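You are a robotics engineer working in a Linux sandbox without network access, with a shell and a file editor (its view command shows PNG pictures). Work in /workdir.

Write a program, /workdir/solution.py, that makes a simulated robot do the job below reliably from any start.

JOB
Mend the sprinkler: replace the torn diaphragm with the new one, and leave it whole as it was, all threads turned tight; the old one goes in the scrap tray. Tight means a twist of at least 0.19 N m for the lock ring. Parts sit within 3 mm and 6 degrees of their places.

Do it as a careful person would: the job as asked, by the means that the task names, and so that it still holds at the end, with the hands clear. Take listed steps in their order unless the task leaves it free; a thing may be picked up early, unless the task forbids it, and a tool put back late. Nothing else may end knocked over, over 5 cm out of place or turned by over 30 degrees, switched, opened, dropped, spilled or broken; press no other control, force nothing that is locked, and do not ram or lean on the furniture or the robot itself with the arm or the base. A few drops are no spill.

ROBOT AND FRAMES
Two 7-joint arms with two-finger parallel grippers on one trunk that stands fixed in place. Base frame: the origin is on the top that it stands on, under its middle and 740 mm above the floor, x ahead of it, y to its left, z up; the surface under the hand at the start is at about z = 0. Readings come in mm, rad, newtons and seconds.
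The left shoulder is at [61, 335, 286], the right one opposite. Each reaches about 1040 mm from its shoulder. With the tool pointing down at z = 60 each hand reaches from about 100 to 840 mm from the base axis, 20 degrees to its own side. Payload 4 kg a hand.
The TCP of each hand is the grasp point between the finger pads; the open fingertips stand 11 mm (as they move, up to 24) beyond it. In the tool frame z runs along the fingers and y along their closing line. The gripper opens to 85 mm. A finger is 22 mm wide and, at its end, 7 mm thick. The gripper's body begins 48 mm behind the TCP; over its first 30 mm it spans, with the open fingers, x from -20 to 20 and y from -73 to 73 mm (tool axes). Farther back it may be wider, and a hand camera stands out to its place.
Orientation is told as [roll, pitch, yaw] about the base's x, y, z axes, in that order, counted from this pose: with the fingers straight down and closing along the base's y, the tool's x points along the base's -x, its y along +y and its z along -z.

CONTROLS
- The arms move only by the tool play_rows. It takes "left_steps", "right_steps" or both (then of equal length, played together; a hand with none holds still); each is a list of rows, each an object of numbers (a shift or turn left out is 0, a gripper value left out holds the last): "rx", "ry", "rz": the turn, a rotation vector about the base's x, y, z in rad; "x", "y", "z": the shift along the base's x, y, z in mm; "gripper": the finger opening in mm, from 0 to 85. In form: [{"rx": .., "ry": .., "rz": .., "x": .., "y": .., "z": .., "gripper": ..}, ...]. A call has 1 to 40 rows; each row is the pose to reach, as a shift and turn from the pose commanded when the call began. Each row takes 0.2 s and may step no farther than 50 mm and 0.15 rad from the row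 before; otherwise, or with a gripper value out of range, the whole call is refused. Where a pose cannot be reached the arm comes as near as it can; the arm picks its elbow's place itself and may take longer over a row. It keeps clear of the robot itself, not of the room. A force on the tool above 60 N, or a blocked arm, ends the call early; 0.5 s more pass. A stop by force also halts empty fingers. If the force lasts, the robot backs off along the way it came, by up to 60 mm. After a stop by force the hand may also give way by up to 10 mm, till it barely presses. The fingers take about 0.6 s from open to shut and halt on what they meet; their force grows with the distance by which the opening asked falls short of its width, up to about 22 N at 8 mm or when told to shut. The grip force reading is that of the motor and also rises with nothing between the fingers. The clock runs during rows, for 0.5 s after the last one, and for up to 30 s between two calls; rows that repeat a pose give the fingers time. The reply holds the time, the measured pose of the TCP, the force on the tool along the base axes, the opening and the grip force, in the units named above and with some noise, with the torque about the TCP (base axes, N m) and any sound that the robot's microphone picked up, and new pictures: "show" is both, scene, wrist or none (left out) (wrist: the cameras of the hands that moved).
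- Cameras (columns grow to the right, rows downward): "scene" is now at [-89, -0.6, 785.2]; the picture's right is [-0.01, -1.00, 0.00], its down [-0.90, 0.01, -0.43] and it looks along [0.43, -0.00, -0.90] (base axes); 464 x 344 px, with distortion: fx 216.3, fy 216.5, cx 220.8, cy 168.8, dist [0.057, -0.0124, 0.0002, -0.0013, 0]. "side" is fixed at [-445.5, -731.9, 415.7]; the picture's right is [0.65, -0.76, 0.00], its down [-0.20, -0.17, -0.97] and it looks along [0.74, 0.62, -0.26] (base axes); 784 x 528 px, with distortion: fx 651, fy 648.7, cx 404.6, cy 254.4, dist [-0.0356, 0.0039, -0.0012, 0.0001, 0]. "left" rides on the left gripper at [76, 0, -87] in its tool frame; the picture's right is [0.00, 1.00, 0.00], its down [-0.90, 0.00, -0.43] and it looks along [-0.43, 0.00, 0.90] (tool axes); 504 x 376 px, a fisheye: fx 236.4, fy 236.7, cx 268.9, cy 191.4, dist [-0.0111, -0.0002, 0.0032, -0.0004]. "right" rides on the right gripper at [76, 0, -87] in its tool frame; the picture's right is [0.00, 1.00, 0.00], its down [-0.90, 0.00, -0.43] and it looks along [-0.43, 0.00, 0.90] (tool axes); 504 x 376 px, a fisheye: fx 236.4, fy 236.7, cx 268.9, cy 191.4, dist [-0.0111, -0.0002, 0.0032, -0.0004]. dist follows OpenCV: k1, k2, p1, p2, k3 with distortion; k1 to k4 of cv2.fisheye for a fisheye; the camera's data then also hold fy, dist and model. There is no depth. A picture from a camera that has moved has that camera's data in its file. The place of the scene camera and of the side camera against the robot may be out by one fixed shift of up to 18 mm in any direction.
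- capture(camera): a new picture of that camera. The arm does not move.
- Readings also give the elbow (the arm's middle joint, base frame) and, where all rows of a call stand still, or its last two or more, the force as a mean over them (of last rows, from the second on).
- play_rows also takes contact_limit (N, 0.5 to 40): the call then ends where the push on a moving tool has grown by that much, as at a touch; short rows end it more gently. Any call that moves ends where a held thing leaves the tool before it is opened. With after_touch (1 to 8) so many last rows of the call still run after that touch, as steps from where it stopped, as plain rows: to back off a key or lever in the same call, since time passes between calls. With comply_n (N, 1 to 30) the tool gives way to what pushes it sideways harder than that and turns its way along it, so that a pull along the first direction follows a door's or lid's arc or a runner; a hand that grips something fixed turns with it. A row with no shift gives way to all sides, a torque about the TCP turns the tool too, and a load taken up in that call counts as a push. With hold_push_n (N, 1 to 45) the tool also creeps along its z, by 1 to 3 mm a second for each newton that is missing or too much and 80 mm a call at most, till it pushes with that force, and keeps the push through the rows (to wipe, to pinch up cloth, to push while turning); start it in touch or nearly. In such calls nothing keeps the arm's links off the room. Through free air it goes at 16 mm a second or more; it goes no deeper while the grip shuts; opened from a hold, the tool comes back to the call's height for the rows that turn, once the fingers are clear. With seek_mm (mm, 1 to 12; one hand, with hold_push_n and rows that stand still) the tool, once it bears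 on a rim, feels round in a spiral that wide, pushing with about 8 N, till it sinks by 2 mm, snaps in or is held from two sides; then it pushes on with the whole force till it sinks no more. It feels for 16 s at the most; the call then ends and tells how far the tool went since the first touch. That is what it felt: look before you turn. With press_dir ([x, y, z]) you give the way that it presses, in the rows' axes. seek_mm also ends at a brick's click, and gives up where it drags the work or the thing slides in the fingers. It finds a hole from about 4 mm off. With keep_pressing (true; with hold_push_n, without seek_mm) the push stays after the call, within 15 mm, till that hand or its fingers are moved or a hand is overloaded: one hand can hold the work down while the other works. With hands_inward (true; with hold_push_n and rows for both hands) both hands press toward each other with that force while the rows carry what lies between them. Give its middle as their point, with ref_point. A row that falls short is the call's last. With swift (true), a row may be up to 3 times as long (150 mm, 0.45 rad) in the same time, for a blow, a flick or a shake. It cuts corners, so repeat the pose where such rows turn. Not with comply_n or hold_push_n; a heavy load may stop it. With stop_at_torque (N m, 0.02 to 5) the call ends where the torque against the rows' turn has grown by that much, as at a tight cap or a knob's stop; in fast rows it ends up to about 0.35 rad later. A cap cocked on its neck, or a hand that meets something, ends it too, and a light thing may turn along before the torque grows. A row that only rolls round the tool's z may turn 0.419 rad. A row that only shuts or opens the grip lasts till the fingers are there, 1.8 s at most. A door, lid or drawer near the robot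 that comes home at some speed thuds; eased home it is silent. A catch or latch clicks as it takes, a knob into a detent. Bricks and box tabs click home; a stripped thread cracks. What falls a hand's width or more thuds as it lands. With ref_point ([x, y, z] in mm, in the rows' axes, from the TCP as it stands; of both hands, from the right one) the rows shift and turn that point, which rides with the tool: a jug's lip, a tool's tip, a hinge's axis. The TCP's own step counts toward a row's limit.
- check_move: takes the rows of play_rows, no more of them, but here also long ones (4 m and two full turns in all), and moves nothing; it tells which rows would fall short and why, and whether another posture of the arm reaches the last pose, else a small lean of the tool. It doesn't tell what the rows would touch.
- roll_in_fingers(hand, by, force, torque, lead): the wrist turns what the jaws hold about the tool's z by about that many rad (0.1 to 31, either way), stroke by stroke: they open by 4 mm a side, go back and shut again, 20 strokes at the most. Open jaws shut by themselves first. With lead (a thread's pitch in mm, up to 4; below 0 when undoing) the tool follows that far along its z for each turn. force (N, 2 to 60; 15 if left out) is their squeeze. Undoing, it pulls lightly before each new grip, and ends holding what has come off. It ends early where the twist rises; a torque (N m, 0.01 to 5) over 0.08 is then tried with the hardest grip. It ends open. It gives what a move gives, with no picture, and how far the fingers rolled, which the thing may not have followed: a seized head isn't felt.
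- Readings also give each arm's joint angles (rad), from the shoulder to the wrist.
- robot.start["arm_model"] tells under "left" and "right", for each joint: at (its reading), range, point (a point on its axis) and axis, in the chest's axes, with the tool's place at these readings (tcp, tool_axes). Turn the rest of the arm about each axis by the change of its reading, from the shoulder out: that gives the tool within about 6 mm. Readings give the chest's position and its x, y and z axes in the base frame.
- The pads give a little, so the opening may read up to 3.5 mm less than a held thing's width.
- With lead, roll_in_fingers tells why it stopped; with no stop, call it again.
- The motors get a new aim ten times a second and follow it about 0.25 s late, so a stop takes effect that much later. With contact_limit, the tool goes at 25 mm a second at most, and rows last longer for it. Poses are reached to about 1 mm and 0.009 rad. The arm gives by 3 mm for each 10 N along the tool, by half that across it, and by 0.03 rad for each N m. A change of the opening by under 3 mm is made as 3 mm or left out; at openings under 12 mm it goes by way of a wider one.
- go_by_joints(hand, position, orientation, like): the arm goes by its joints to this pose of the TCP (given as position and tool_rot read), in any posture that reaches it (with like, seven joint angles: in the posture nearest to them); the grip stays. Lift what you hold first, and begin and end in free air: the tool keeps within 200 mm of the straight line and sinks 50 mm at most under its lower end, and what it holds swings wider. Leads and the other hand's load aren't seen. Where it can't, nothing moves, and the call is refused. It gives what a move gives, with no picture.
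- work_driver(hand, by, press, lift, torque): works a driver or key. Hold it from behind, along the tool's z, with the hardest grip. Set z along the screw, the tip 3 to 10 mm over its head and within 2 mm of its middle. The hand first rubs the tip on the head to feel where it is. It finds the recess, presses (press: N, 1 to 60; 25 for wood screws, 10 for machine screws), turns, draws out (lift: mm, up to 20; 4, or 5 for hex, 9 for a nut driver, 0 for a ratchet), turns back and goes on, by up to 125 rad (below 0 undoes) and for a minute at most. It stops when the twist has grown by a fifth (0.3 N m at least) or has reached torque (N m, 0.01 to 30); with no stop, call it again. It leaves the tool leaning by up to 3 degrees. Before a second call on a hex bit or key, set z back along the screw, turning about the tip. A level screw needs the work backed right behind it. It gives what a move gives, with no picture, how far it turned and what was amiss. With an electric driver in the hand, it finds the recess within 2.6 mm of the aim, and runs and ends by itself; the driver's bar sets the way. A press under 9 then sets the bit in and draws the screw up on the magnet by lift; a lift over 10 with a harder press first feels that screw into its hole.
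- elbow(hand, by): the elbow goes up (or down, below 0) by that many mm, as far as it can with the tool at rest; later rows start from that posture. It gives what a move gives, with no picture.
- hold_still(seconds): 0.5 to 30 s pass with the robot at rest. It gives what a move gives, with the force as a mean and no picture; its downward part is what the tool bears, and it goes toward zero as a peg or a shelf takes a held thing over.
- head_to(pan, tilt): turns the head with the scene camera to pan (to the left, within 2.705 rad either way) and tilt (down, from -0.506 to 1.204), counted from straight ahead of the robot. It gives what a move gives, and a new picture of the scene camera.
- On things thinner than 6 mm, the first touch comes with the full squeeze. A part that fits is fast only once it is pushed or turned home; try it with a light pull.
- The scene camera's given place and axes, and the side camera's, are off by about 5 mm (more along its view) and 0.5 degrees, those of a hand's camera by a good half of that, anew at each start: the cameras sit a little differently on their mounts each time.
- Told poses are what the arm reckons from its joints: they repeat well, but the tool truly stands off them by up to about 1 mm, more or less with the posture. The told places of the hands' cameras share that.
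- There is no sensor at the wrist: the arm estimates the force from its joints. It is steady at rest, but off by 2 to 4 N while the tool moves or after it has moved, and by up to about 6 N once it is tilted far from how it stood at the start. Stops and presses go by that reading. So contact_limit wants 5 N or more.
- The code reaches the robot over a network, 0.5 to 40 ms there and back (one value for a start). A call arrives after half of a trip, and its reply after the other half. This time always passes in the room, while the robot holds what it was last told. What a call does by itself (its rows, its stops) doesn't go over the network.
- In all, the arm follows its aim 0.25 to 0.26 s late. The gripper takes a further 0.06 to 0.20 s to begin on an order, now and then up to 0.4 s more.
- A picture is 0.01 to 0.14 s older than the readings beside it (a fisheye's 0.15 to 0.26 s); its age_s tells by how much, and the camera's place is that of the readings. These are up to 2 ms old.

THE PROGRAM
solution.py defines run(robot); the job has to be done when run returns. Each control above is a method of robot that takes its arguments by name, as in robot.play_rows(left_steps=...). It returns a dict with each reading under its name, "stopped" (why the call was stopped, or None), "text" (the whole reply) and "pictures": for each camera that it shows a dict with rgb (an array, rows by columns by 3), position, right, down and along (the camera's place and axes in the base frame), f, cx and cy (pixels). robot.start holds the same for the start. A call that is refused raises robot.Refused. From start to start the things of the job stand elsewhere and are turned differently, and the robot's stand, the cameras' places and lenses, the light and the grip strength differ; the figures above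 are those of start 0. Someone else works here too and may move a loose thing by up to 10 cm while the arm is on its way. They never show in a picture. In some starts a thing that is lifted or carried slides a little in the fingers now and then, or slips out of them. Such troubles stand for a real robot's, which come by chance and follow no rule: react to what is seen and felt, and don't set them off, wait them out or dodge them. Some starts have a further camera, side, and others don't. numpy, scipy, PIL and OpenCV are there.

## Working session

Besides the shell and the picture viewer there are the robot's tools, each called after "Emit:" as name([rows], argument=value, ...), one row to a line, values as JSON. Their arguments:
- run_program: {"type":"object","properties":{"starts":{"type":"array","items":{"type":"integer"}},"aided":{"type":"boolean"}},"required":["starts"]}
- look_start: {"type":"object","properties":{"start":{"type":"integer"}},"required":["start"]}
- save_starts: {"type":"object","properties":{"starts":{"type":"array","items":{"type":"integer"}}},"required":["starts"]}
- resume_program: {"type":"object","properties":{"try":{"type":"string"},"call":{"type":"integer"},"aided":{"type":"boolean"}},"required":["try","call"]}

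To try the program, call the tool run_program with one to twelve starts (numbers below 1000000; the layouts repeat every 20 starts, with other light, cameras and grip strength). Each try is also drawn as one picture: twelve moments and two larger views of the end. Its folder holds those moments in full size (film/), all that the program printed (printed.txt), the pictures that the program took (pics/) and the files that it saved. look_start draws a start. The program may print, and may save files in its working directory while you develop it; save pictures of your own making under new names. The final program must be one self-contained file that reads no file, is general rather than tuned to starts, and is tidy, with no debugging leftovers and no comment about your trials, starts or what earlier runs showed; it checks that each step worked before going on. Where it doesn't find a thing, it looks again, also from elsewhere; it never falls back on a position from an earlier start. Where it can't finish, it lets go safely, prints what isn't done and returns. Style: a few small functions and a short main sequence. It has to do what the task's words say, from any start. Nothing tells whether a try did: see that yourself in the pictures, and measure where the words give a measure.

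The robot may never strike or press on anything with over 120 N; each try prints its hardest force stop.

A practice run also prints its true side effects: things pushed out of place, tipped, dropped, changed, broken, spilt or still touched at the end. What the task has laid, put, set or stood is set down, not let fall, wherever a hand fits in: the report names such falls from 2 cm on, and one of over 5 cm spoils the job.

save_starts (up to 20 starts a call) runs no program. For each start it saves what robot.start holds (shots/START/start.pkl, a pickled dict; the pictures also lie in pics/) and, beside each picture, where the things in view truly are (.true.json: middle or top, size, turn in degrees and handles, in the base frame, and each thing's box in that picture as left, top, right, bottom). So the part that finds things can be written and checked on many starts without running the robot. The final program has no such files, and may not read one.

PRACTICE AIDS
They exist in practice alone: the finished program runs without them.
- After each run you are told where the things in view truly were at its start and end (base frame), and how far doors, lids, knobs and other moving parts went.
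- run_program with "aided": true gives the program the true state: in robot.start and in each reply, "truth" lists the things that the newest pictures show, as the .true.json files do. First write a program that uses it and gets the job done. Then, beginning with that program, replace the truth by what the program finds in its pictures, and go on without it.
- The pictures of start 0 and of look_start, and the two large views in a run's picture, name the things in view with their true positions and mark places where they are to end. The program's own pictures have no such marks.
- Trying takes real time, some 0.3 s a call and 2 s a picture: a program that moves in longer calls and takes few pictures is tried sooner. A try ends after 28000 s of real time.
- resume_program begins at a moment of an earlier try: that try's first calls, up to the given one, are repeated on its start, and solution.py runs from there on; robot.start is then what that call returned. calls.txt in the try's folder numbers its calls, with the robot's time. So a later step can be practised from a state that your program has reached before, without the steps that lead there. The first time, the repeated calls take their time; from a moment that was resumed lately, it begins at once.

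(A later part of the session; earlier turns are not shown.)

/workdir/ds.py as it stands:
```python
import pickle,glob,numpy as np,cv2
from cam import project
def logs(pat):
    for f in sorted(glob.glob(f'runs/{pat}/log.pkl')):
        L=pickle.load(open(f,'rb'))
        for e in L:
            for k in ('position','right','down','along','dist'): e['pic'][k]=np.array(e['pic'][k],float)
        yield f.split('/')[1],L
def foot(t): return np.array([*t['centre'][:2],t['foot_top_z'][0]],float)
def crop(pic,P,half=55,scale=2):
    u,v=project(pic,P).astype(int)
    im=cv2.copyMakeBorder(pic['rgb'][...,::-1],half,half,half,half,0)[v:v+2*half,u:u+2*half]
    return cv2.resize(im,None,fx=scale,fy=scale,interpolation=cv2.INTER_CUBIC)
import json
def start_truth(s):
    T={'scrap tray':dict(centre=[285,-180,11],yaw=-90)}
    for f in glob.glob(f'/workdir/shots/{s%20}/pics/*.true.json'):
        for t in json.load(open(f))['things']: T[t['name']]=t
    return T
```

```bash
cd /workdir && wc -l src/*.py && sed -n 1,420p src/final.py
```

```text
  230 src/aid1.py
   96 src/dev.py
  808 src/final.py
  145 src/motion.py
   89 src/vision.py
 1368 total
"""Mends the sprinkler valve: opens it, scraps the torn diaphragm, fits the new one and screws it shut.

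A pose is the tool's (x, y, z, yaw, lean, roll) in the base frame, in mm and rad. A place is the middle of a foot.
Things are found by drawing their shapes into a camera's view and sliding the drawing over the picture.
"""
from contextlib import suppress
from dataclasses import dataclass
from itertools import islice

import cv2
import numpy as np
from scipy.spatial.transform import Rotation

TRAVEL, PARK = 165.0, 400.0  # heights of the tool for carrying, and for passing over everything
LOOK = 70.0                  # height of the tool over a thing's middle for a close look
RISE = 3.0 / (2 * np.pi)     # of the lock ring on its thread, mm per rad
THREAD = 8.0                 # height of that thread
SEEN = 0.35                  # the least score of a match where a thing is expected
TIGHT = 0.5                  # twist to which the lock ring is turned, N m


class Unfinished(Exception):
    """The job cannot go on."""


class Blocked(Unfinished):
    """There is no room for a planned move, so nothing has moved."""


class Lost(Exception):
    """A part is not where it was thought to be."""


# ---------------------------------------------------------------- geometry

def turned(yaw, pitch=0.0, roll=0.0):
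    return Rotation.from_euler('xyz', [roll, pitch, yaw]).as_matrix()


def tool_axes(pose):
    return turned(*pose[3:]) @ np.diag([-1.0, 1.0, -1.0])


def over(at, z, yaw, lean=0.0):
    return np.array([at[0], at[1], z, yaw, lean, 0.0])


def backed(pose, distance):
    return np.r_[pose[:3] - distance * tool_axes(pose)[:, 2], pose[3:]]


def raised(pose, z=TRAVEL):
    return backed(pose, (z - pose[2]) / np.cos(pose[4]))


def apart(a, b):
    return np.hypot(a[0] - b[0], a[1] - b[1])


def in_valve(at):
    return at[2] > 40


def pivot(start, end, angle):
    """The point of the bench about which a turn by an angle takes start to end."""
    turn = turned(angle)[:2, :2]
    return np.r_[np.linalg.solve(np.eye(2) - turn, end[:2] - turn @ start[:2]), 0]


def block(*spans, step=np.inf):
    """Points that fill a box, its corners included."""
    lines = [np.unique(np.linspace(low, high, int(np.ceil((high - low) / step - 1e-9).clip(1)) + 1))
             for low, high in spans]
    return np.stack(np.meshgrid(*lines), -1).reshape(-1, 3)


def places(step, near):
    """Places on the bench, the nearest first."""
    return sorted(block((0, 640), (-480, 480), (0, 0), step=step), key=lambda at: apart(at, near))


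def box(centre, half, yaw=0.0, pitch=0.0):
    return np.array(centre, float), np.array(half, float), turned(yaw, pitch)


def gap(points, boxes):
    return np.min([np.linalg.norm(np.maximum(np.abs((points - centre) @ axes) - half, 0), axis=-1)
                   for centre, half, axes in boxes], 0)


def clearance(poses, opening, boxes):
    """For each pose, how far the fingers, the gripper and its camera stay from the boxes."""
    w = opening / 2
    hand = np.vstack([block(*spans, step=24) for spans in (
        ((-11, 11), (-w - 9, w + 9), (-10, 24)), ((-16, 16), (-w - 30, w + 30), (-35, -12)),
        ((-20, 20), (-73, 73), (-93, -45)), ((-38, 38), (-38, 38), (-190, -95)), ((-57, -38), (-18, 18), (-115, -78)),
        ((60, 98), (-20, 20), (-115, -76)), ((38, 85), (-50, 50), (-172, -125)))])
    return gap(np.array([hand @ tool_axes(pose).T + pose[:3] for pose in poses]), boxes).min(1)


# ---------------------------------------------------------------- shapes

def drum(radius, low, high):
    angles = np.linspace(0, 2 * np.pi, 36, endpoint=False)
    return np.vstack([np.c_[radius * np.cos(angles), radius * np.sin(angles), np.full(36, z)] for z in (low, high)])


def pipe(radius, start, end):
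    return drum(radius, start, end)[:, ::-1] + [0, 0, 33]


def panel(left, right, low, high):
    return np.array([(across, 0.577 * z - 97, z) for across in (left, right) for z in (low, high)])


def diaphragm(rubber, stem):
    return [(drum(22, 0, 3), rubber), (drum(6, 3, 15), stem), (drum(4, 15, 22), stem)]


# What things look like: coloured convex solids, drawn in this order.
GREY, BLACK, WHITE = (150, 150, 145), (25, 25, 30), (220, 220, 215)
GREEN, RED, WOOD = (35, 95, 55), (185, 55, 45), (185, 160, 110)
RING = [(drum(29.5, 0, 20), (45, 45, 50)), (drum(19, 20, 20), BLACK)]
BONNET = [(drum(22, 0, 4), GREEN), (drum(18, 4, 30), GREEN), (drum(5, 37, 37), WHITE)]
SPRING = [(drum(10, 0, 0), (130,) * 3), (drum(7, 0, 16), (145,) * 3), (drum(7, 16, 16), (165,) * 3),
          (drum(4, 14, 14), (60,) * 3)]
NEW, TORN = diaphragm(BLACK, (35, 100, 185)), diaphragm((115, 110, 100), (165, 130, 60))
CAP = [(drum(30, 50, 70), BLACK), (drum(18, 70, 91), GREEN), (drum(5, 98, 98), WHITE)]
RING_ON_VALVE = [RING[0], (drum(18, 20, 33), GREEN), (drum(5, 40, 40), WHITE)]
VALVE = [(block((-160, 160), (-50, 50), (0, 12)), WOOD), (pipe(14, -155, 152), WHITE),
         (pipe(16, -58, 88), GREEN), (drum(14, 45, 78) + [70, 0, 0], BLACK)] + CAP
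TRAY = [(block((-65, 65), (-50, 50), (0, 22)), RED)]
LEAFLET = [(panel(*edges), colour) for colour, *panels in (
    ((205, 205, 200), (-210, 210, 0, 265)), ((115, 115, 115), (-195, 46, 238, 257), (50, 178, 108, 124)),
    ((145, 160, 145), (-95, 195, 128, 158), (-185, -110, 15, 80)),
    ((113, 108, 77), (-190, -110, 168, 192), (-85, 35, 52, 84), (54, 192, 40, 82)),
    ((50, 60, 60), (-66, -38, 168, 186), (132, 156, 168, 188), (-30, -6, 216, 234), (168, 194, 214, 236),
     (-128, -104, 104, 122), (-168, -132, 54, 80))) for edges in panels]

# What the hand has to keep clear of.
ROBOT_BULK = [box((-13, 0, 103), (87, 25, 13)), box((0, 0, 45), (48, 48, 45)), box((60, 330, 200), (60, 60, 200)),
              box((60, -330, 200), (60, 60, 200)), box((-77, 0, 432), (20, 20, 327), pitch=-0.24)]
VALVE_BULK = [box((0, 0, 6), (160, 50, 6)), box((0, 0, 25), (170, 24, 25)), box((0, 0, 49), (30, 30, 49)),
              box((85, 0, 50), (18, 18, 50))]
TRAY_BULK = [box((63 * side, 0, 11), (2, 50, 11)) for side in (-1, 1)] + \
            [box((0, 48 * side, 11), (65, 2, 11)) for side in (-1, 1)]
LEAFLET_BULK = [box((0, -21, 133), (4, 210, 153), np.pi / 2, 0.523), box((0, 40, 65), (210, 60, 65))]


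@dataclass(eq=False)
class Thing:
    name: str
    solids: list
    bulk: list
    sure: float  # the least score of a match that comes from a search
    at: np.ndarray = None
    yaw: float = 0.0

    def boxes(self):
        axes = turned(self.yaw)
        return [(self.at + axes @ centre, half, axes @ own) for centre, half, own in self.bulk]


class Part(Thing):
    """A round part; it is gripped across its width with the tool at hold over its foot, which sits at seat."""

    def __init__(self, name, solids, sure, width, hold, seat):
        self.radius, _, self.height = np.vstack([points for points, _ in solids]).max(0)
        super().__init__(name, solids, [box((0, 0, self.height / 2), (self.radius, self.radius, self.height / 2))], sure)
        self.width, self.hold, self.seat = width, hold, seat

    def opening(self, at):
        return self.width + (12 if in_valve(at) else 24)

    def match(self, picture, at, span):
        solids, ground = self.solids, {4: RED, 12: WOOD}.get(at[2], GREY)
        if in_valve(at):
            solids, ground = (RING_ON_VALVE, GREY) if solids is RING else (solids, GREEN)
        return match(picture, solids, at, span, ground=ground)[:2]


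# ---------------------------------------------------------------- vision

def project(picture, points):
    x, y, z = ((points - picture['position']) @ np.array(picture[axis]) for axis in ('right', 'down', 'along'))
    k = picture['dist']
    if picture['model'] == 'fisheye':
        radius = np.hypot(x, y) + 1e-9
        angle = np.arctan2(radius, z)
        scale = angle * np.polyval([*k[::-1], 1], angle ** 2) / radius
    else:
        z = np.maximum(z, 1)
        scale = np.polyval([k[4], k[1], k[0], 1], np.minimum((x * x + y * y) / z ** 2, 3)) / z
    return np.float32(picture['cx'] + picture['f'] * x * scale), np.float32(picture['cy'] + picture['fy'] * y * scale)


def from_above(picture, centre, cells, grain):
    """The picture laid out on the level plane through centre, at grain mm a pixel."""
    steps = np.arange(-cells, cells + 1) * grain
    u, v = project(picture, np.stack(np.meshgrid(steps, steps, 0), -1)[:, :, 0] + centre)
    return np.float32(cv2.remap(picture['rgb'], u, v, cv2.INTER_LINEAR, borderMode=cv2.BORDER_REPLICATE))


def edges(image):
    contrasts = image @ np.float32([[0.33, 0.8, -0.3], [0.33, -0.8, -0.3], [0.33, 0.0, 0.6]])
    return cv2.GaussianBlur(contrasts, (0, 0), 1.2) - cv2.GaussianBlur(contrasts, (0, 0), 4)


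def drawing(eye, solids, at, grain, yaw, ground):
    """The solids as seen from eye, laid out like from_above: the plane's height, the drawing's edges and its mask."""
    corners = [points @ turned(yaw).T + at for points, _ in solids]
    level = np.vstack(corners)[:, 2].mean()
    outlines = [(eye + (points - eye) * (level - eye[2]) / (points[:, 2:] - eye[2]) - at)[:, :2] / grain
                for points in corners]
    half = int(np.abs(np.vstack(outlines)).max()) + 10
    canvas = np.full((8 * half + 4, 8 * half + 4, 4), (*ground, 0), np.uint8)
    for outline, (_, colour) in zip(outlines, solids):
        cv2.fillConvexPoly(canvas, cv2.convexHull(np.int32((outline + half) * 64 + 24.5)), (*colour, 255), shift=4)
    canvas = np.float32(cv2.resize(canvas, (2 * half + 1,) * 2, interpolation=cv2.INTER_AREA))
    return level, edges(canvas[..., :3]), cv2.dilate(canvas[..., 3], np.ones((13, 13))) / 255


def match(picture, solids, at, span, grain=1.2, yaw=0.0, ground=GREY):
    """Score (1 at best), place and yaw of the best fit of the solids within span of a place."""
    level, template, mask = drawing(np.array(picture['position']), solids, at, grain, yaw, ground)
    reach = int(span / grain) + 2
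    view = edges(from_above(picture, np.r_[at[:2], level], len(mask) // 2 + reach, grain))
    strength = np.sum(template ** 2 * mask[..., None])
    overlap = cv2.matchTemplate(view, template * mask[..., None], cv2.TM_CCORR)
    energy = cv2.matchTemplate((view ** 2).sum(2), mask, cv2.TM_CCORR)
    _, score, _, (i, j) = cv2.minMaxLoc((overlap / np.sqrt(strength * (energy + 0.1 * strength)))[1:-1, 1:-1])
    shift = [np.clip((c - a) / (2 * (2 * b - a - c) + 1e-9), -1, 1)
             for a, b, c in (overlap[j + 1, i:i + 3], overlap[j:j + 3, i + 1])]
    return score, at + np.r_[(np.array([i, j]) + 1 + shift - reach) * grain, 0], yaw


def ranked(matches):
    return sorted(matches, key=lambda found: -found[0])


def search(picture, solids, yaws, grain):
    """The best fit anywhere on the bench."""
    def refined(score, at, yaw):
        for step in (0.08, 0.03):
            score, at, yaw = ranked(match(picture, solids, at, 30, grain, yaw + k * step) for k in (-1, 0, 1))[0]
        return score, at, yaw
    rough = ranked(match(picture, solids, at, 85, grain, yaw)
                   for at in block((20, 660), (-400, 400), (0, 0), step=160) for yaw in yaws)
    return ranked(refined(*found) for found in rough[:10])[0]


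# ---------------------------------------------------------------- an arm

class Arm:
    def __init__(self, robot, side):
        self.robot, self.side, self.reply = robot, side, robot.start
        self.model = {key: np.array(value) for key, value in robot.start['arm_model'][side].items()}
        self.shoulder = self.model['point'][0]
        self.pose = np.r_[self.read('position'), self.read('tool_rot')[::-1]]
        self.squint, self.drift = np.zeros((2, 3))  # how far off its camera sees: in the hand's axes, in the base's

    def read(self, name):
        return np.array(self.reply[f'{self.side}_{name}'])

    def bearing(self, at):
        return np.arctan2(at[1] - self.shoulder[1], at[0] - self.shoulder[0])

    def reaches(self, at, spare=0):
        return 265 + spare < apart(at, self.shoulder) < 710 - spare

    def yaws(self, at):
        """The turns that the wrist allows over a place."""
        return self.bearing(at) + np.pi + 0.3 * self.model['axis'][0][2] + np.linspace(-2.4, 2.4, 33)

    def joints(self, pose):
        """Joint angles for a pose, with the elbow up and the wrist not wound round."""
        model, sense = self.model, self.model['axis'][0][2]
        bearing, free = self.bearing(pose), [0, 1, 3, 4, 5, 6]
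        angles = np.array([sense * bearing, 0.6, -0.4, 1.7, 0.0, 0.85, sense * (pose[3] - bearing - np.pi)])
        for _ in range(40):
            turn, shift, axes, points = np.eye(3), np.array(self.robot.start['chest position']), [], []
            for axis, point, angle in zip(model['axis'], model['point'], angles - model['at']):
                axes.append(turn @ axis)
                points.append(turn @ point + shift)
                turn = turn @ Rotation.from_rotvec(axis * angle).as_matrix()
                shift = points[-1] - turn @ point
            tcp = turn @ model['tcp'] + shift
            miss = np.r_[(pose[:3] - tcp) / 300,
                         Rotation.from_matrix(tool_axes(pose) @ model['tool_axes'] @ turn.T).as_rotvec()]
            slopes = np.c_[np.cross(axes, tcp - points) / 300, axes].T[:, free]
            step = np.linalg.solve(slopes.T @ slopes + 1e-4 * np.eye(6), slopes.T @ miss)
            angles[free] += step * min(1, 0.4 / (np.abs(step).max() + 1e-9))
        return angles

    def follow(self, reply, pose):
        """Notes where a call left the tool, and returns whether it was stopped on its way to pose."""
        self.reply, stopped = reply, reply['stopped']
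        if stopped:
            halfway = (self.pose[3] + pose[3]) / 2
            yaw = halfway + np.angle(np.exp(1j * (self.read('tool_rot')[2] - halfway)))
            pose = np.r_[self.read('position'), yaw, self.read('tool_rot')[1::-1]]
        self.pose = np.array(pose, float)
        if stopped and 'left the tool' in stopped:
            raise Lost
        return bool(stopped)

    def move(self, pose, step=45.0, **options):
        change = pose - self.pose
        if abs(change[3]) > 3:
            return self.move(self.pose + change / 2, step, **options) or self.move(pose, step, **options)
        count = int(max(np.linalg.norm(change[:3]) / step, np.linalg.norm(change[3:]) / 0.14)) + 1
        rows = []
        for share in np.arange(1, count + 1) / count:
            twist = Rotation.from_matrix(tool_axes(self.pose + share * change) @ tool_axes(self.pose).T).as_rotvec()
            rows.append(dict(zip(('x', 'y', 'z', 'rx', 'ry', 'rz'), np.r_[share * change[:3], twist].tolist())))
        return self.follow(self.robot.play_rows(**{f'{self.side}_steps': rows}, **options), pose)

    def go(self, pose, step=45.0):
        """A move through free air, which has to arrive."""
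        stopped, miss = self.move(pose, step), np.linalg.norm(self.read('position') - pose[:3])
        if stopped or miss > 10:
            raise Unfinished(f'the {self.side} arm did not get through')
        if miss > 1.2:
            self.pose[:3] = self.read('position')

    def go_by_joints(self, pose):
        orientation = [0.0, float(pose[4]), float(np.angle(np.exp(1j * pose[3])))]
        if self.follow(self.robot.go_by_joints(hand=self.side, position=pose[:3].tolist(), orientation=orientation,
                                               like=self.joints(pose).tolist()), pose):
            raise Unfinished(f'the {self.side} arm did not get through')

    def park(self):
        at = 330, np.copysign(600, self.shoulder[1])
        self.go_by_joints(over(at, PARK, self.bearing(at) + np.pi))

    def grip(self, opening):
        self.follow(self.robot.play_rows(**{f'{self.side}_steps': [{'gripper': float(opening)}] * 2}), self.pose)

    def clasp(self, part):
        self.grip(0)
        if abs(self.read('width') - part.width) > 4:
            raise Lost

    def picture(self):
        self.robot.hold_still(seconds=0.5)  # pictures lag behind the readings
        picture = dict(self.robot.capture(camera=self.side)['pictures'][self.side])
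        picture['position'] = picture['position'] - turned(*self.pose[3:]) @ self.squint - self.drift
        return picture


# ---------------------------------------------------------------- the bench: what stands where, and the ways between

class Bench:
    def __init__(self, robot):
        self.robot = robot
        self.arms = [Arm(robot, 'left'), Arm(robot, 'right')]  # the first one works on the valve
        self.busy = None                                       # the arm that is not parked
        self.held = None                                       # the part in its hand
        self.yaw = np.pi                                       # of the hand at the valve
        self.overview, self.head_error = None, np.zeros(3)
        self.valve = Thing('valve', VALVE, VALVE_BULK, 0.6)
        self.tray = Thing('scrap tray', TRAY, TRAY_BULK, 0.5)
        self.leaflet = Thing('leaflet', LEAFLET, LEAFLET_BULK, 0.55)
        self.ring = Part('lock ring', RING, 0.5, width=60, hold=22, seat=58)
        self.bonnet = Part('bonnet', BONNET, 0.6, width=36, hold=35, seat=61)
        self.spring = Part('spring', SPRING, 0.6, width=14, hold=27, seat=73)
        self.torn = Part('torn diaphragm', TORN, 0.45, width=12, hold=29.5, seat=58)
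        self.new = Part('new diaphragm', NEW, 0.68, width=12, hold=29.5, seat=58)
        self.parts = [self.ring, self.bonnet, self.spring, self.torn, self.new]

    def placed(self):
        return [thing for thing in (self.valve, self.tray, self.leaflet, *self.parts) if thing.at is not None]

    def boxes(self, inside=None):
        """All that the hand keeps clear of, but for what it has to reach into at a place."""
        return ROBOT_BULK + [bulk for thing in self.placed() for bulk in thing.boxes()
                             if inside is None or thing is self.tray or apart(thing.at, inside) > 20]

    def seat(self, part):
        return self.valve.at + [0, 0, part.seat]

    def floor(self, at):
        """The place on the valve's board, in the tray or on the bench under a point."""
        for thing, half, z in ((self.valve, (160, 50), 12), (self.tray, (65, 50), 4)):
            if np.all(np.abs((at - thing.at) @ turned(thing.yaw))[:2] < half):
                return np.r_[at[:2], z]
        return np.r_[at[:2], 0]

    def stances(self, arm, part, at, lean=0.0):
        """An arm's poses for holding a part at a place, and the room that each has on its way in."""
        poses = [backed(over(at, at[2] + part.hold - 18 + 11 * abs(lean), yaw, lean), 18) for yaw in arm.yaws(at)]
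        room = np.min([clearance([backed(pose, back) for pose in poses], part.opening(at), self.boxes(at))
                       for back in (0, 20, 40, 65, 95, 135)], 0)
        return poses, room * [arm.reaches(raised(pose)) for pose in poses]

    def stance(self, arms, part, at, leans=(0.0, 0.2, -0.2, 0.35, -0.35)):
        """The arm and pose for holding a part at a place: the first arm and upright, as far as there is room."""
        options, liked = [], part.yaw if at is part.at and part.yaw else self.yaw
        for lean, arm in ((lean, arm) for lean in leans for arm in arms if arm.reaches(at)):
            poses, room = self.stances(arm, part, at, lean)
            best = np.argmax(np.minimum(room, 20) + 5 * np.minimum(room, 10) - 3 * np.abs(arm.yaws(at) - liked))
            options.append((room[best], arm, poses[best]))
            if room[best] > 8:
                break
        if not options or ranked(options)[0][0] < 3:
            raise Blocked(f'no room for a hand at the {part.name}')
        return ranked(options)[0][1:]

    def swing(self, arm, part, at, yaw):
        """The lowest and the highest yaw to which the upright hand can turn round a part."""
        yaws, room = arm.yaws(at), self.stances(arm, part, at)[1]
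        blocked = yaws[room < 10]
        return (min(yaw, max(yaw - 1.5, yaws[0], *blocked[blocked < yaw] + 0.15)),
                max(yaw, min(yaw + 1.5, yaws[-1], *blocked[blocked > yaw] - 0.15)))

    def spots(self, part, arms):
        """Bare places for a part that the arms can use; roomy ones near the valve and well within reach first."""
        grid = np.array(places(20, self.valve.at))
        gaps = gap(grid, self.boxes()) - part.radius
        awkward = [apart(at, self.valve.at) + 4 * max(0, 50 - free) + 2 * max(0, 120 - at[0])
```

```bash
cd /workdir && sed -n 420,800p src/final.py
```

```text
        awkward = [apart(at, self.valve.at) + 4 * max(0, 50 - free) + 2 * max(0, 120 - at[0])
                   + 120 * sum(not arm.reaches(at, 80) for arm in arms) for at, free in zip(grid, gaps)]
        for at in grid[[k for k in np.argsort(awkward) if gaps[k] > 20]]:
            if (all(arm.reaches(at, 25) for arm in arms) and self.floor(at)[2] == 0
                    and gap(np.linspace(at, self.valve.at, 30) + [0, 0, TRAVEL], self.leaflet.boxes()).min() > 20
                    and np.abs(edges(from_above(self.overview, at + self.head_error, 8, 4))).max() < 25
                    and all(self.stances(arm, part, at)[1].max() > 20 for arm in arms)):
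                yield at

    def passable(self, arm, *stops):
        """Whether the hand can go straight from stop to stop."""
        poses = np.vstack([np.linspace(a, b, int(apart(a, b) / 25 + abs(a[3] - b[3]) / 0.2) + 4)
                           for a, b in zip(stops, stops[1:])])
        if not all(arm.reaches(pose, -10) for pose in poses):
            return False
        room = clearance(poses, arm.read('width'), self.boxes())
        return room.min() > min(20, 0.7 * room[0], 0.7 * room[-1])

    def route(self, arm, goal):
        """The stops on the way to a pose at the height for carrying."""
        start = arm.pose
        if self.passable(arm, start, goal):
            return [goal]
        for at in sorted(places(40, goal), key=lambda at: apart(at, start) + apart(at, goal)):
            for yaw in np.clip([(start[3] + goal[3]) / 2, start[3], goal[3]], *arm.yaws(at)[[0, -1]]):
                if arm.reaches(at, 10) and self.passable(arm, start, over(at, TRAVEL, yaw), goal):
                    return [over(at, TRAVEL, yaw), goal]
        raise Blocked(f'no way through for the {arm.side} arm')

    def door(self, arm, pose):
        """A pose near the given one from which the hand can rise above everything."""
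        for at in places(40, pose):
            door = over(at, TRAVEL, np.clip(pose[3], *arm.yaws(at)[[0, -1]]))
            if (280 < apart(at, arm.shoulder) < 540 and self.passable(arm, pose, door)
                    and clearance(np.linspace(door, raised(door, PARK), 6), 85, self.boxes()).min() > 30):
                return door
        raise Blocked(f'no way out for the {arm.side} arm')

    def withdraw(self):
        arm = self.busy
        if arm:
            arm.go(raised(arm.pose))
            door = self.door(arm, arm.pose)
            arm.go(door)
            arm.go(raised(door, PARK))
            arm.park()
            self.busy = None

    def travel(self, arm, pose):
        """Takes the hand to the height for carrying, in line with a pose."""
        pose = raised(pose)
        if self.busy is not arm:
            self.withdraw()
            arm.go_by_joints(raised(self.door(arm, pose), PARK))
            self.busy = arm
        arm.go(raised(arm.pose))
        for stop in self.route(arm, pose):
            arm.go(stop)
        with suppress(self.robot.Refused):
            arm.go_by_joints(pose)  # the same posture each time makes poses repeat


# ---------------------------------------------------------------- finding things

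def clear_view(bench):
    for arm in bench.arms:
        arm.go(raised(arm.pose, PARK))
    for arm in bench.arms:
        arm.park()


def survey(bench):
    """Finds with the head camera what has no place yet."""
    bench.withdraw()
    for pan, tilt in ((0.0, 1.1), (0.5, 1.0), (-0.5, 1.0), (0.0, 0.8), (0.0, 1.2)):
        bench.robot.head_to(pan=pan, tilt=tilt)
        bench.robot.hold_still(seconds=0.5)
        picture = bench.robot.capture(camera='scene')['pictures']['scene']
        bench.overview = bench.overview or picture
        for thing, yaws, grain in ((bench.valve, np.arange(0, 6.2, 0.26), 5), (bench.tray, np.arange(0, 3.1, 0.26), 4),
                                   (bench.leaflet, np.arange(-0.8, 0.9, 0.16), 9), (bench.new, [0.0], 2.5)):
            if thing.at is None:
                facing = bench.valve.yaw if thing is bench.leaflet else 0
                score, at, yaw = search(picture, thing.solids, np.add(yaws, facing), grain)
                if score > thing.sure:
                    thing.at, thing.yaw = at - bench.head_error, yaw
        missing = [thing.name for thing in (bench.valve, bench.tray, bench.leaflet) if thing.at is None]
        if not missing:
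            return
    raise Unfinished('not seen: ' + ', '.join(missing))


def centre(bench):
    """Measures the valve's axis, and with it the errors of the cameras, from three turns of the hand above it."""
    for _ in range(5):
        bench.arms.sort(key=lambda arm: [not arm.reaches(thing.at) for thing in bench.placed() if thing is not bench.leaflet])
        arm, seat = bench.arms[0], bench.seat(bench.ring)
        bench.yaw = arm.yaws(seat).mean()
        bench.yaw = bench.stance([arm], bench.ring, seat, [0.0])[1][3]
        bench.travel(arm, over(seat, TRAVEL, bench.yaw))
        scores, seen, turns = [], [], []
        for yaw in (*bench.swing(arm, bench.ring, seat + [0, 0, 65], bench.yaw), bench.yaw):
            arm.go(over(seat, 75 + LOOK, yaw))
            score, at, _ = match(arm.picture(), CAP, bench.valve.at, 35)
            scores, seen, turns = scores + [score], seen + [*at[:2]], turns + [np.c_[np.eye(2), turned(yaw)[:2, :2]]]
        answer, misfit = np.linalg.lstsq(np.vstack(turns), seen, rcond=None)[:2]
        if min(scores) < SEEN or misfit.sum() > 9:
            continue
        shift = np.r_[answer[:2] - bench.valve.at[:2], 0]
        arm.squint, bench.head_error = arm.squint + np.r_[answer[2:], 0], bench.head_error - shift
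        for thing in bench.placed():
            thing.at = thing.at + shift
        if np.linalg.norm(shift) < 2 and misfit.sum() < 2:
            return
    raise Unfinished('the valve could not be made out from close by')


def sight(arm, part, pose):
    """The part's place from a close look in line with a pose."""
    arm.go(raised(pose, part.at[2] + part.height / 2 + LOOK))
    score, at = part.match(arm.picture(), part.at, 15)
    if score < SEEN:
        raise Lost
    return at


def spy(bench, arm, part):
    """The best match for a part in the clear part of a hand's view, away from the things that are accounted for."""
    picture = arm.picture()
    middle = (arm.pose[:3] + picture['position']) / 2
    others = [thing.at for thing in bench.placed() if thing is not bench.tray]
    found = [part.match(picture, bench.floor(middle + step), 25)
             for step in block((-100, 100), (-100, 100), (0, 0), step=50)]
    found = [(score, bench.floor(at)) for score, at in found
             if apart(at, middle) < 125 and all(apart(at, other) > 25 for other in others)]
    if apart(middle, bench.valve.at) < 80:
        found.append(part.match(picture, bench.seat(part), 3))
    return ranked(found + [(0, None)])[0]


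def hunt(bench, part):
    """Looks for a part from above, at ever farther places from where the hand missed it."""
    missed, part.at, bench.held = bench.busy.pose, None, None
    found = [(0, None)]
    for view in [missed, *places(120, missed)[:20]]:
        with suppress(Blocked):
            arms = sorted(bench.arms, key=lambda arm: arm is not bench.busy)
            arm, pose = bench.stance(arms, bench.ring, np.r_[view[:2], TRAVEL - bench.ring.hold], [0.0])
            bench.travel(arm, pose)
            arm.grip(85)
            found = ranked(found + [spy(bench, arm, part)])
        if found[0][0] > part.sure:
            break
    if found[0][0] < SEEN:
        raise Unfinished(f'the {part.name} is nowhere to be seen')
    part.at = found[0][1]


def find_things(bench):
    clear_view(bench)
    survey(bench)
    centre(bench)
    if bench.new.at is None:
        hunt(bench, bench.new)
    for part in bench.parts[:-1]:
        part.at = bench.seat(part)


# ---------------------------------------------------------------- moving parts

def approach(bench, part, arms):
    """Brings a hand over a part, by sight if it lies loose. Returns the arm and its poses for gripping.

    Where there is room, a loose part is first gripped crosswise, which centres it for the grip that carries it.
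    """
    for _ in range(4):
        if in_valve(part.at):
            part.at = bench.seat(part)
        arm, pose = bench.stance(arms, part, part.at)
        poses = [pose]
        if not in_valve(part.at) and not pose[4]:
            across = max(bench.swing(arm, part, part.at, pose[3]), key=lambda yaw: abs(yaw - pose[3]))
            poses.insert(0, over(pose, pose[2], across))
        bench.travel(arm, poses[0])
        arm.grip(part.opening(part.at))
        shift = np.zeros(3) if in_valve(part.at) else sight(arm, part, poses[0]) - part.at
        part.at = part.at + shift
        if np.linalg.norm(shift) < 5:
            return arm, [pose + np.r_[shift, 0, 0, 0] for pose in poses]
    raise Lost


def take(bench, part, arms):
    """Picks a part up. Returns the arm and the lean of its hand."""
    arm, (*crosswise, pose) = approach(bench, part, arms)
    first = (*crosswise, pose)[0]
    arm.go(backed(first, 40))
    if arm.move(first, step=5, contact_limit=10) and arm.pose[2] > first[2] + 4:
        raise Lost
    if crosswise:
        arm.clasp(part)
        arm.grip(part.opening(part.at))
        arm.go(pose)
    arm.clasp(part)
    part.at, bench.held = None, part
    arm.go(backed(pose, 25), step=8)
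    arm.go(raised(pose))
    return arm, pose[4]


def lower(bench, arm, part, at, lean=0.0):
    """Carries the part to a place and lowers it till it touches. Returns how much too high it stands."""
    pose = bench.stance([arm], part, at, [lean])[1]
    bench.travel(arm, pose)
    arm.clasp(part)
    arm.go(backed(pose, 35))
    arm.move(backed(pose, -6), step=3, contact_limit=6)
    return arm.pose[2] - pose[2]


def let_go(bench, arm, part, at):
    """Opens the hand, and looks whether the part stays where it was put."""
    arm.grip(part.opening(at))
    part.at, part.yaw, bench.held = at, arm.pose[3], None
    seen = sight(arm, part, arm.pose)
    if not in_valve(at):
        part.at = seen


def lay_aside(bench, arm, part, arms, lean=0.0):
    for at in islice(bench.spots(part, arms), 12):
        with suppress(Blocked):
            if lower(bench, arm, part, at, lean) < 8:
                return let_go(bench, arm, part, at)
    raise Unfinished(f'no free place for the {part.name}')


def tray_floor(bench, arm, part):
    """The middle of the tray's floor, seen afresh with the part in the hand."""
    tray = bench.tray
    for _ in range(4):
        pose = bench.stance([arm], part, tray.at, [0.0])[1]
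        bench.travel(arm, pose)
        arm.go(raised(pose, 20 + LOOK))
        picture = arm.picture()
        score, at, yaw = ranked(match(picture, TRAY, tray.at, 110, 2.5, tray.yaw + turn)
                                for turn in np.arange(-0.6, 0.7, 0.1))[0]
        moved, tray.at, tray.yaw = apart(at, tray.at), at, yaw
        if score < SEEN:
            tray.at = None
            survey(bench)
        elif moved < 10:
            return at + [0, 0, 4]
    raise Unfinished('the scrap tray could not be made out from close by')


def bring(bench, part, goal=None):
    """Moves a part into the valve or the tray, or just out of the way. A part that is awkwardly held or will not
    go in is laid aside and taken afresh; one that is lost is looked for."""
    for _ in range(10):
        arms = sorted(bench.arms, key=lambda arm: not arm.reaches((goal or bench.valve).at))
        try:
            arm, lean = take(bench, part, arms)
            if goal and arm is arms[0] and not lean:
                at = tray_floor(bench, arm, part) if goal is bench.tray else bench.seat(part)
                if lower(bench, arm, part, at) < (2.5 if in_valve(at) else 8):
                    return let_go(bench, arm, part, at)
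            lay_aside(bench, arm, part, {arm, arms[0]}, lean)
        except Lost:
            hunt(bench, part)
        if not goal and not in_valve(part.at):
            return
    raise Unfinished(f'the {part.name} would not go to its place')


# ---------------------------------------------------------------- the lock ring

def span_ring(bench, z):
    """Puts the open fingers round the ring on the valve. Returns the arm and the yaws that it can turn between."""
    arm, seat = bench.arms[0], bench.seat(bench.ring)
    low, high = bench.swing(arm, bench.ring, seat, bench.yaw)
    if high - low < 0.5:
        raise Unfinished('no room to turn the lock ring')
    bench.travel(arm, over(seat, z, bench.yaw))
    arm.grip(bench.ring.opening(seat))
    arm.go(over(seat, z + 45, bench.yaw))
    if arm.move(over(seat, z, bench.yaw), step=5, contact_limit=10):
        raise Unfinished('the fingers do not go round the lock ring')
    return arm, low, high


def unscrew(bench):
    """Turns the ring stroke by stroke, till a light pull lifts it.

    The ring leads the hand round the valve's axis, which tells that axis more exactly than the camera does.
    """
    ring, valve = bench.ring, bench.valve
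    top = ring.seat + ring.hold
    arm, low, high = span_ring(bench, top - THREAD)
    for z in np.arange(top - THREAD, top + 0.6 * THREAD, (high - low) * RISE):
        arm.go(over(valve.at, z, low))
        arm.clasp(ring)
        start, z = arm.read('position'), z + (high - low) * RISE
        arm.move(over(valve.at, z, high))
        shift = 0.2 * (high - low) * (pivot(start, arm.read('position'), high - low) - valve.at)
        valve.at, arm.drift = valve.at + shift, arm.drift - shift
        fast = arm.move(over(arm.pose, z + 6, high), step=2, contact_limit=8)
        if not fast:
            arm.move(over(valve.at, min(z, top), high))
        arm.grip(ring.opening(ring.at))
        if not fast:
            return
    raise Unfinished('the lock ring does not come free')


def twist_home(arm, seat, low):
    """Turns on in small steps while the twist grows. Returns whether the ring took the full twist."""
    twists = []
    while len(twists) < 25 and arm.pose[3] > low - 0.2 and max(twists, default=0) < TIGHT:
        arm.move(over(seat, arm.pose[2], arm.pose[3] - 0.02))
        twists.append(arm.read('torque')[2])
    return twists[-1] >= TIGHT or (len(twists) == 25 and np.mean(twists[-10:]) > 0.3)


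def screw_down(bench):
    """Turns the ring stroke by stroke. Returns whether it came tight at the end of its thread."""
    ring, seat = bench.ring, bench.seat(bench.ring)
    top, wound, tight = seat[2] + ring.hold, 0.0, False
    arm, low, high = span_ring(bench, top)
    while not tight and wound * RISE < 1.6 * THREAD:
        arm.go(over(seat, arm.pose[2], high))
        arm.clasp(ring)
        z = top - min(THREAD, (wound + high - low) * RISE)
        if arm.move(over(seat, z, low), stop_at_torque=0.42) or wound * RISE > THREAD:
            tight = twist_home(arm, seat, low)
        wound += high - arm.pose[3]
        arm.grip(ring.opening(seat))
    return tight and wound * RISE > 0.85 * THREAD


def lock(bench):
    """Screws the ring on and looks at the result; a ring that jams or does not catch is taken off and set on anew."""
    arm = bench.arms[0]
    for _ in range(3):
        bring(bench, bench.ring, bench.valve)
        if screw_down(bench):
            arm.go(over(arm.pose, 75 + LOOK, arm.pose[3]))
            score, at, _ = match(arm.picture(), CAP, bench.valve.at, 10)
            if score > SEEN and apart(at, bench.valve.at) < 3:
                return
        unscrew(bench)
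        bring(bench, bench.ring)
    raise Unfinished('the lock ring does not come tight')


def leave(bench):
    """Sets down what is still held, and takes the hand away."""
    arm, troubles = bench.busy, (Unfinished, Lost, bench.robot.Refused)
    with suppress(*troubles):
        if bench.held:
            lay_aside(bench, arm, bench.held, [arm])
    with suppress(*troubles):
        if bench.held:
            arm.move(raised(arm.pose, bench.held.hold - 3), step=4, contact_limit=6)
        if arm:
            arm.grip(min(85, arm.read('width') + 12))
        bench.withdraw()


def run(robot):
    bench = Bench(robot)
    steps = [('find the things', find_things),
             ('unscrew the lock ring', unscrew),
             ('lay the lock ring aside', bring, bench.ring),
             ('lay the bonnet aside', bring, bench.bonnet),
             ('lay the spring aside', bring, bench.spring),
             ('put the torn diaphragm in the tray', bring, bench.torn, bench.tray),
             ('fit the new diaphragm', bring, bench.new, bench.valve),
             ('fit the spring', bring, bench.spring, bench.valve),
             ('fit the bonnet', bring, bench.bonnet, bench.valve),
             ('screw the lock ring tight', lock)]
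```

```bash
cd /workdir && cat src/dev.py build.sh rep.sh t10.py; ls; ls runs | tail -20
```

```text
# ================================================================ development logging
import pickle, time, traceback, json
np.set_printoptions(precision=2, suppress=True, linewidth=200)
VERBOSE = False
_LOG, _TXT, _T = [], [], dict(truth={}, depth=0, time=0, bench=None)
_NAMES = {'lock ring': 'lock ring', 'bonnet': 'valve bonnet', 'spring': 'valve spring', 'torn diaphragm': 'torn diaphragm', 'new diaphragm': 'diaphragm', 'scrap tray': 'scrap tray'}
def _say(*a):
    _TXT.append('%6.1f ' % _T['time'] + '  ' * _T['depth'] + ' '.join(str(x) for x in a))
def _show(x):
    if isinstance(x, Thing): return x.name
    if isinstance(x, Arm): return x.side
    if isinstance(x, Bench): return ''
    if isinstance(x, dict): return 'pic'
    if isinstance(x, (float, np.floating)): return '%.2f' % x
    if isinstance(x, (list, tuple, set)):
        if len(x) and isinstance(list(x)[0], tuple): return 'solids'
        return '(' + ','.join(_show(y) for y in x) + ')'
    return str(x)
def _wrap(f, name, quiet=False):
    def g(*a, **k):
        if not quiet: _say(name, *[_show(x) for x in a])
        _T['depth'] += 1
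        try:
            r = f(*a, **k)
        except Exception as e:
            _T['depth'] -= 1; _say('!!', name, type(e).__name__, str(e)[:150]); raise
        _T['depth'] -= 1
        if r is not None: _say('=', name, _show(r))
        return r
    return g
for _n in 'survey centre sight hunt take lower let_go lay_aside tray_floor bring unscrew twist_home screw_down lock leave'.split():
    if _n in globals(): globals()[_n] = _wrap(globals()[_n], _n)
search = _wrap(search, 'search', True)
_match, _ranked = match, ranked
def match(*a, **k):
    r = _match(*a, **k)
    if len(a) == 4 and a[3] in (35, 15, 10): _say('= fit %.2f' % r[0], r[1])
    return r
def ranked(m):
    r = _ranked(m)
    if traceback.extract_stack()[-2].name in ('spy', 'tray_floor'): _say('= best', *[_show(x) for x in r[:2]])
    return r
for _n in 'swing door'.split(): setattr(Bench, _n, _wrap(getattr(Bench, _n), _n, True))
_route = Bench.route
def _r(self, arm, goal):
    r = _route(self, arm, goal)
    if len(r) > 1: _say('VIA', arm.pose, r[0], r[1])
    return r
Bench.route = _r
_init = Bench.__init__
def _i(self, robot): _init(self, robot); _T['bench'] = self
Bench.__init__ = _i
def _foot(t): return np.array([*t['centre'][:2], t['foot_top_z'][0]], float)
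class _Spy:
    def __init__(s, robot): s._r = robot; s.start = robot.start; s.Refused = robot.Refused
    def __getattr__(s, name):
        def call(**k):
            b = _T['bench']; arm = b.busy if b else None
            before = arm.read('joint angles') if arm else None
            try:
                r = getattr(s._r, name)(**k)
            except s.Refused as e:
                _say('REFUSED', name, str(e)[:150]); raise
            _T['time'] = r.get('time', _T['time']); _T['calls'] = _T.get('calls', 0) + 1
            ex = [l for l in r['text'].split('\n') if l.strip() and not l.startswith(('left_', 'right_', 'chest', 'head', 'time', 'stops so far', 'stopped in')) and 'joints allow' not in l and 'changed by as much' not in l]
            if ex and name != 'capture': _say('NOTE', name, [e[:150] for e in ex])
            if name == 'go_by_joints' and arm and k['hand'] == arm.side and k['position'][2] < 300:
                d = np.abs(np.array(r[arm.side + '_joint angles']) - before).max()
                if d > 0.4: _say('POSTURE', '%.2f' % d, before, np.array(r[arm.side + '_joint angles']), arm.side)
            if name == 'play_rows' and arm:
                rows = k.get(arm.side + '_steps', [{}]); g = lambda n: np.array(r[arm.side + '_' + n])
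                opts = {o: v for o, v in k.items() if not o.endswith('_steps')}
                if VERBOSE and arm.pose[2] < 100 or opts or r['stopped'] or (0 < abs(rows[-1].get('rz', 0)) < 0.03 and arm.pose[2] < 100) or ('gripper' in rows[0] and 66 < arm.pose[2] < 84):
                    _say('. #%d' % _T['calls'], list(opts.values()) or rows[0].get('gripper', ''), np.array([rows[-1].get(c, 0) for c in ('x', 'y', 'z', 'rz')]) if VERBOSE else '', 'STOP ' + r['stopped'].split(': ')[-1][:22] if r['stopped'] else '', g('position'), 'yaw %.3f' % g('tool_rot')[2], 'w', g('width'), 'F', g('contact_force'), 'Tz', g('torque')[2])
            if name == 'capture':
                cam = k['camera']; T = {t['name']: t for t in r.get('truth', [])}
                stack = [f.name for f in traceback.extract_stack() if f.name not in ('g', 'call', 'picture')]
                held = {p.name: None if p.at is None else p.at.copy() for p in b.parts}
                pic = dict(r['pictures'][cam]); pic['rgb'] = cv2.imencode('.png', pic['rgb'])[1]
                _LOG.append(dict(tag='/'.join(stack[-2:]), pic=pic, truth=T, side=cam, time=_T['time'], pose=arm.pose.copy() if arm else None, squint=arm.squint.copy() if arm else None, drift=arm.drift.copy() if arm else None, parts=held, call=_T['calls'], depth=list(_TXT[-3:])))
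                _say('PIC', len(_LOG) - 1, '#%d' % _T['calls'], cam, *['%s%s%s' % (n.split()[-1][:3] if 'torn' not in n else 'torn', _foot(t).astype(int).tolist(), '/%d' % t['tilt'] if t['tilt'] > 2 else '') for n, t in T.items() if n in _NAMES.values()])
            return r
        return call
_run = run
def run(robot):
    t0 = time.process_time()
    try:
        _run(_Spy(robot))
    except Exception:
        _say(traceback.format_exc()); print(traceback.format_exc()[-700:])
    finally:
        b = _T['bench']
        _say('END cpu %.0f' % (time.process_time() - t0), 'valve', b.valve.at, 'squint', [a.squint for a in b.arms], b.arms[0].side)
        pickle.dump(_LOG, open('log2.pkl', 'wb')); open('trace.txt', 'w').write('\n'.join(_TXT) + '\n')
#!/bin/bash
cd /workdir; cat src/final.py src/dev.py > solution.py; python3 -m py_compile solution.py
#!/bin/bash
# one line of events for each run
for d in /workdir/runs/$1*/; do python3 - "$d" <<'P'
import sys,re
d=sys.argv[1]
try: T=open(d+'trace.txt').read().split('\n')
except: print(d,'no trace'); sys.exit()
out=[]; seat=[]; fits=[]; part=''; goal=''
for l in T:
    w=l.split()
    if len(w)<2: continue
    if w[1]=='lower': part=w[3][:3]; goal=float(re.findall(r'([-\d.]+)\s*\]',l)[0])
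    if w[1]=='=' and w[2]=='lower':
        if goal>40: seat.append('%s%+.1f'%(part,float(w[3])))
        elif abs(float(w[3]))>2: out.append('%s-down%+.1f'%(part,float(w[3])))
    if w[1]=='=' and w[2]=='fit': fits.append(float(w[3]))
    if w[1]=='!!' and w[2] in('take','lower','let_go','tray_floor','unscrew','screw_down','centre','survey','hunt'): out.append('%s:%s@%s'%(w[2],w[3],w[0]))
    if w[1]=='hunt': out.append('HUNT-'+w[2])
    if w[1] in('NOTE','REFUSED'): out.append(' '.join(w[:12])[:110])
    if w[1]=='=' and w[2] in('screw_down',) and w[3]!='True': out.append('SCREW-FAIL')
    if w[1]=='END': end=' '.join(w[0:1]+w[5:8]+w[-1:])
    if 'Traceback' in l: out.append('CRASH')
print(d.split('/')[-2],end,'minfit %.2f'%min(fits,default=0),'|',*seat,'|',*out)
P
done
# offline planning check with a stub robot
import pickle,sys,time,numpy as np
from ds import start_truth, logs
exec(open('src/final.py').read())
np.set_printoptions(precision=1,suppress=True,linewidth=200)
over_pics={int(n.split('start')[1]):L[0]['pic'] for n,L in logs('01[78]*')}
class Stub:
    class Refused(Exception): pass
def fake_follow(self,pose):
    self.pose=np.array(pose,float); self.reply=dict(self.reply); self.reply[self.side+'_position']=pose[:3]; return False
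def mv(self,pose,step=45,**o):
    if 'contact_limit' in o and o['contact_limit']==6: pose=backed(pose,6)
    return fake_follow(self,pose)
Arm.move=mv; Arm.go_by_joints=lambda s,p: fake_follow(s,p)
def gr(s,o): s.reply=dict(s.reply); s.reply[s.side+'_width']=o
Arm.grip=gr; Arm.clasp=lambda s,p: gr(s,p.width)
sight=lambda arm,part,pose: part.at
tray_floor=lambda b,arm,part: b.tray.at+[0,0,4]
_route=Bench.route
def rt(s,arm,g):
    r=_route(s,arm,g)
    if len(r)>1: out.append('via%s'%r[0][[0,1,3]])
    return r
Bench.route=rt
_lower=lower
def lower(b,arm,part,at,lean=0.):
    if at[2]<2: out.append('%s:%s%s%s'%(arm.side[0],part.name[:3],at[:2].astype(int).tolist(),' lean%.2f'%lean if lean else ''))
    return _lower(b,arm,part,at,lean)
for st in map(int,sys.argv[1:] or range(20)):
    r=Stub(); r.start=pickle.load(open(f'shots/{st}/start.pkl','rb')); T=start_truth(st); b=Bench(r); out=[]; t0=time.time()
    for th,n in ((b.valve,'lock ring'),(b.tray,'scrap tray'),(b.leaflet,'leaflet'),(b.new,'diaphragm')):
        th.at=np.r_[T[n]['centre'][:2],0.]; th.yaw=np.radians(T[n]['yaw']) if th is not b.new else 0
    b.overview=over_pics.get(st) or dict(over_pics[0],rgb=np.zeros((344,464,3),np.uint8))
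    try:
        clear_view(b)
        b.arms.sort(key=lambda arm: [not arm.reaches(thing.at) for thing in b.placed() if thing is not b.leaflet])
        arm,seat=b.arms[0],b.seat(b.ring); b.yaw=arm.yaws(seat).mean(); b.yaw=b.stance([arm],b.ring,seat,[0.])[1][3]
        out.append('%s %s'%(arm.side,np.array(b.swing(arm,b.ring,seat,b.yaw))-b.yaw))
        for p in b.parts[:-1]: p.at=b.seat(p)
        for a in ((b.ring,),(b.bonnet,),(b.spring,),(b.torn,b.tray),(b.new,b.valve),(b.spring,b.valve),(b.bonnet,b.valve),(b.ring,b.valve)): bring(b,*a)
        b.withdraw()
    except Unfinished as e: out.append('FAIL %s'%e)
    print(st,*out,'%.0fs'%(time.time()-t0))
__pycache__
build.sh
cam.py
dl.py
ds.py
e1.py
e10.py
e11.py
e12.py
e2.py
e3.py
e4.py
e5.py
e6.py
e7.py
e8.py
e9.py
lib0.py
montage.py
pics
rep.sh
runs
shots
solution.py
src
start0
t1.py
t10.py
t11.py
t12.py
t13.py
t2.py
t3.py
t4.py
t5.py
t6.py
t7.py
t8.py
t9.py
v
018_start11
018_start13
018_start16
018_start17
018_start18
018_start2
018_start3
018_start6
018_start8
019_start1
019_start2
019_start9
020_start1
020_start4
021_start0
021_start12
021_start16
021_start18
021_start4
021_start7
```

```bash
cd /workdir && sed -n 798,810p src/final.py; nproc; time python3 t10.py 18
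```

```text
             ('fit the spring', bring, bench.spring, bench.valve),
             ('fit the bonnet', bring, bench.bonnet, bench.valve),
             ('screw the lock ring tight', lock)]
    for done, (_, step, *things) in enumerate(steps):
        try:
            step(bench, *things)
        except (Unfinished, Lost, robot.Refused) as trouble:
            print(f'Stopped: {str(trouble) or "a part is not where it belongs"}.',
                  'Not done:', '; '.join(name for name, *_ in steps[done:]))
            break
    leave(bench)
2
18 left [-0.6  0.3] l:loc[360, -220] via[ 280.  -240.     2.7] via[ 280.  -240.     2.7] l:bon[380, 460] l:bon[380, 480] l:bon[400, 480] l:bon[360, 400] l:bon[340, 420] l:bon[360, 420] l:bon[340, 440] l:bon[360, 440] l:bon[320, 460] l:bon[340, 460] l:bon[380, 440] l:bon[360, 460] FAIL no free place for the bonnet 68s
real	1m8.844s
user	1m8.885s
sys	0m0.123s
```

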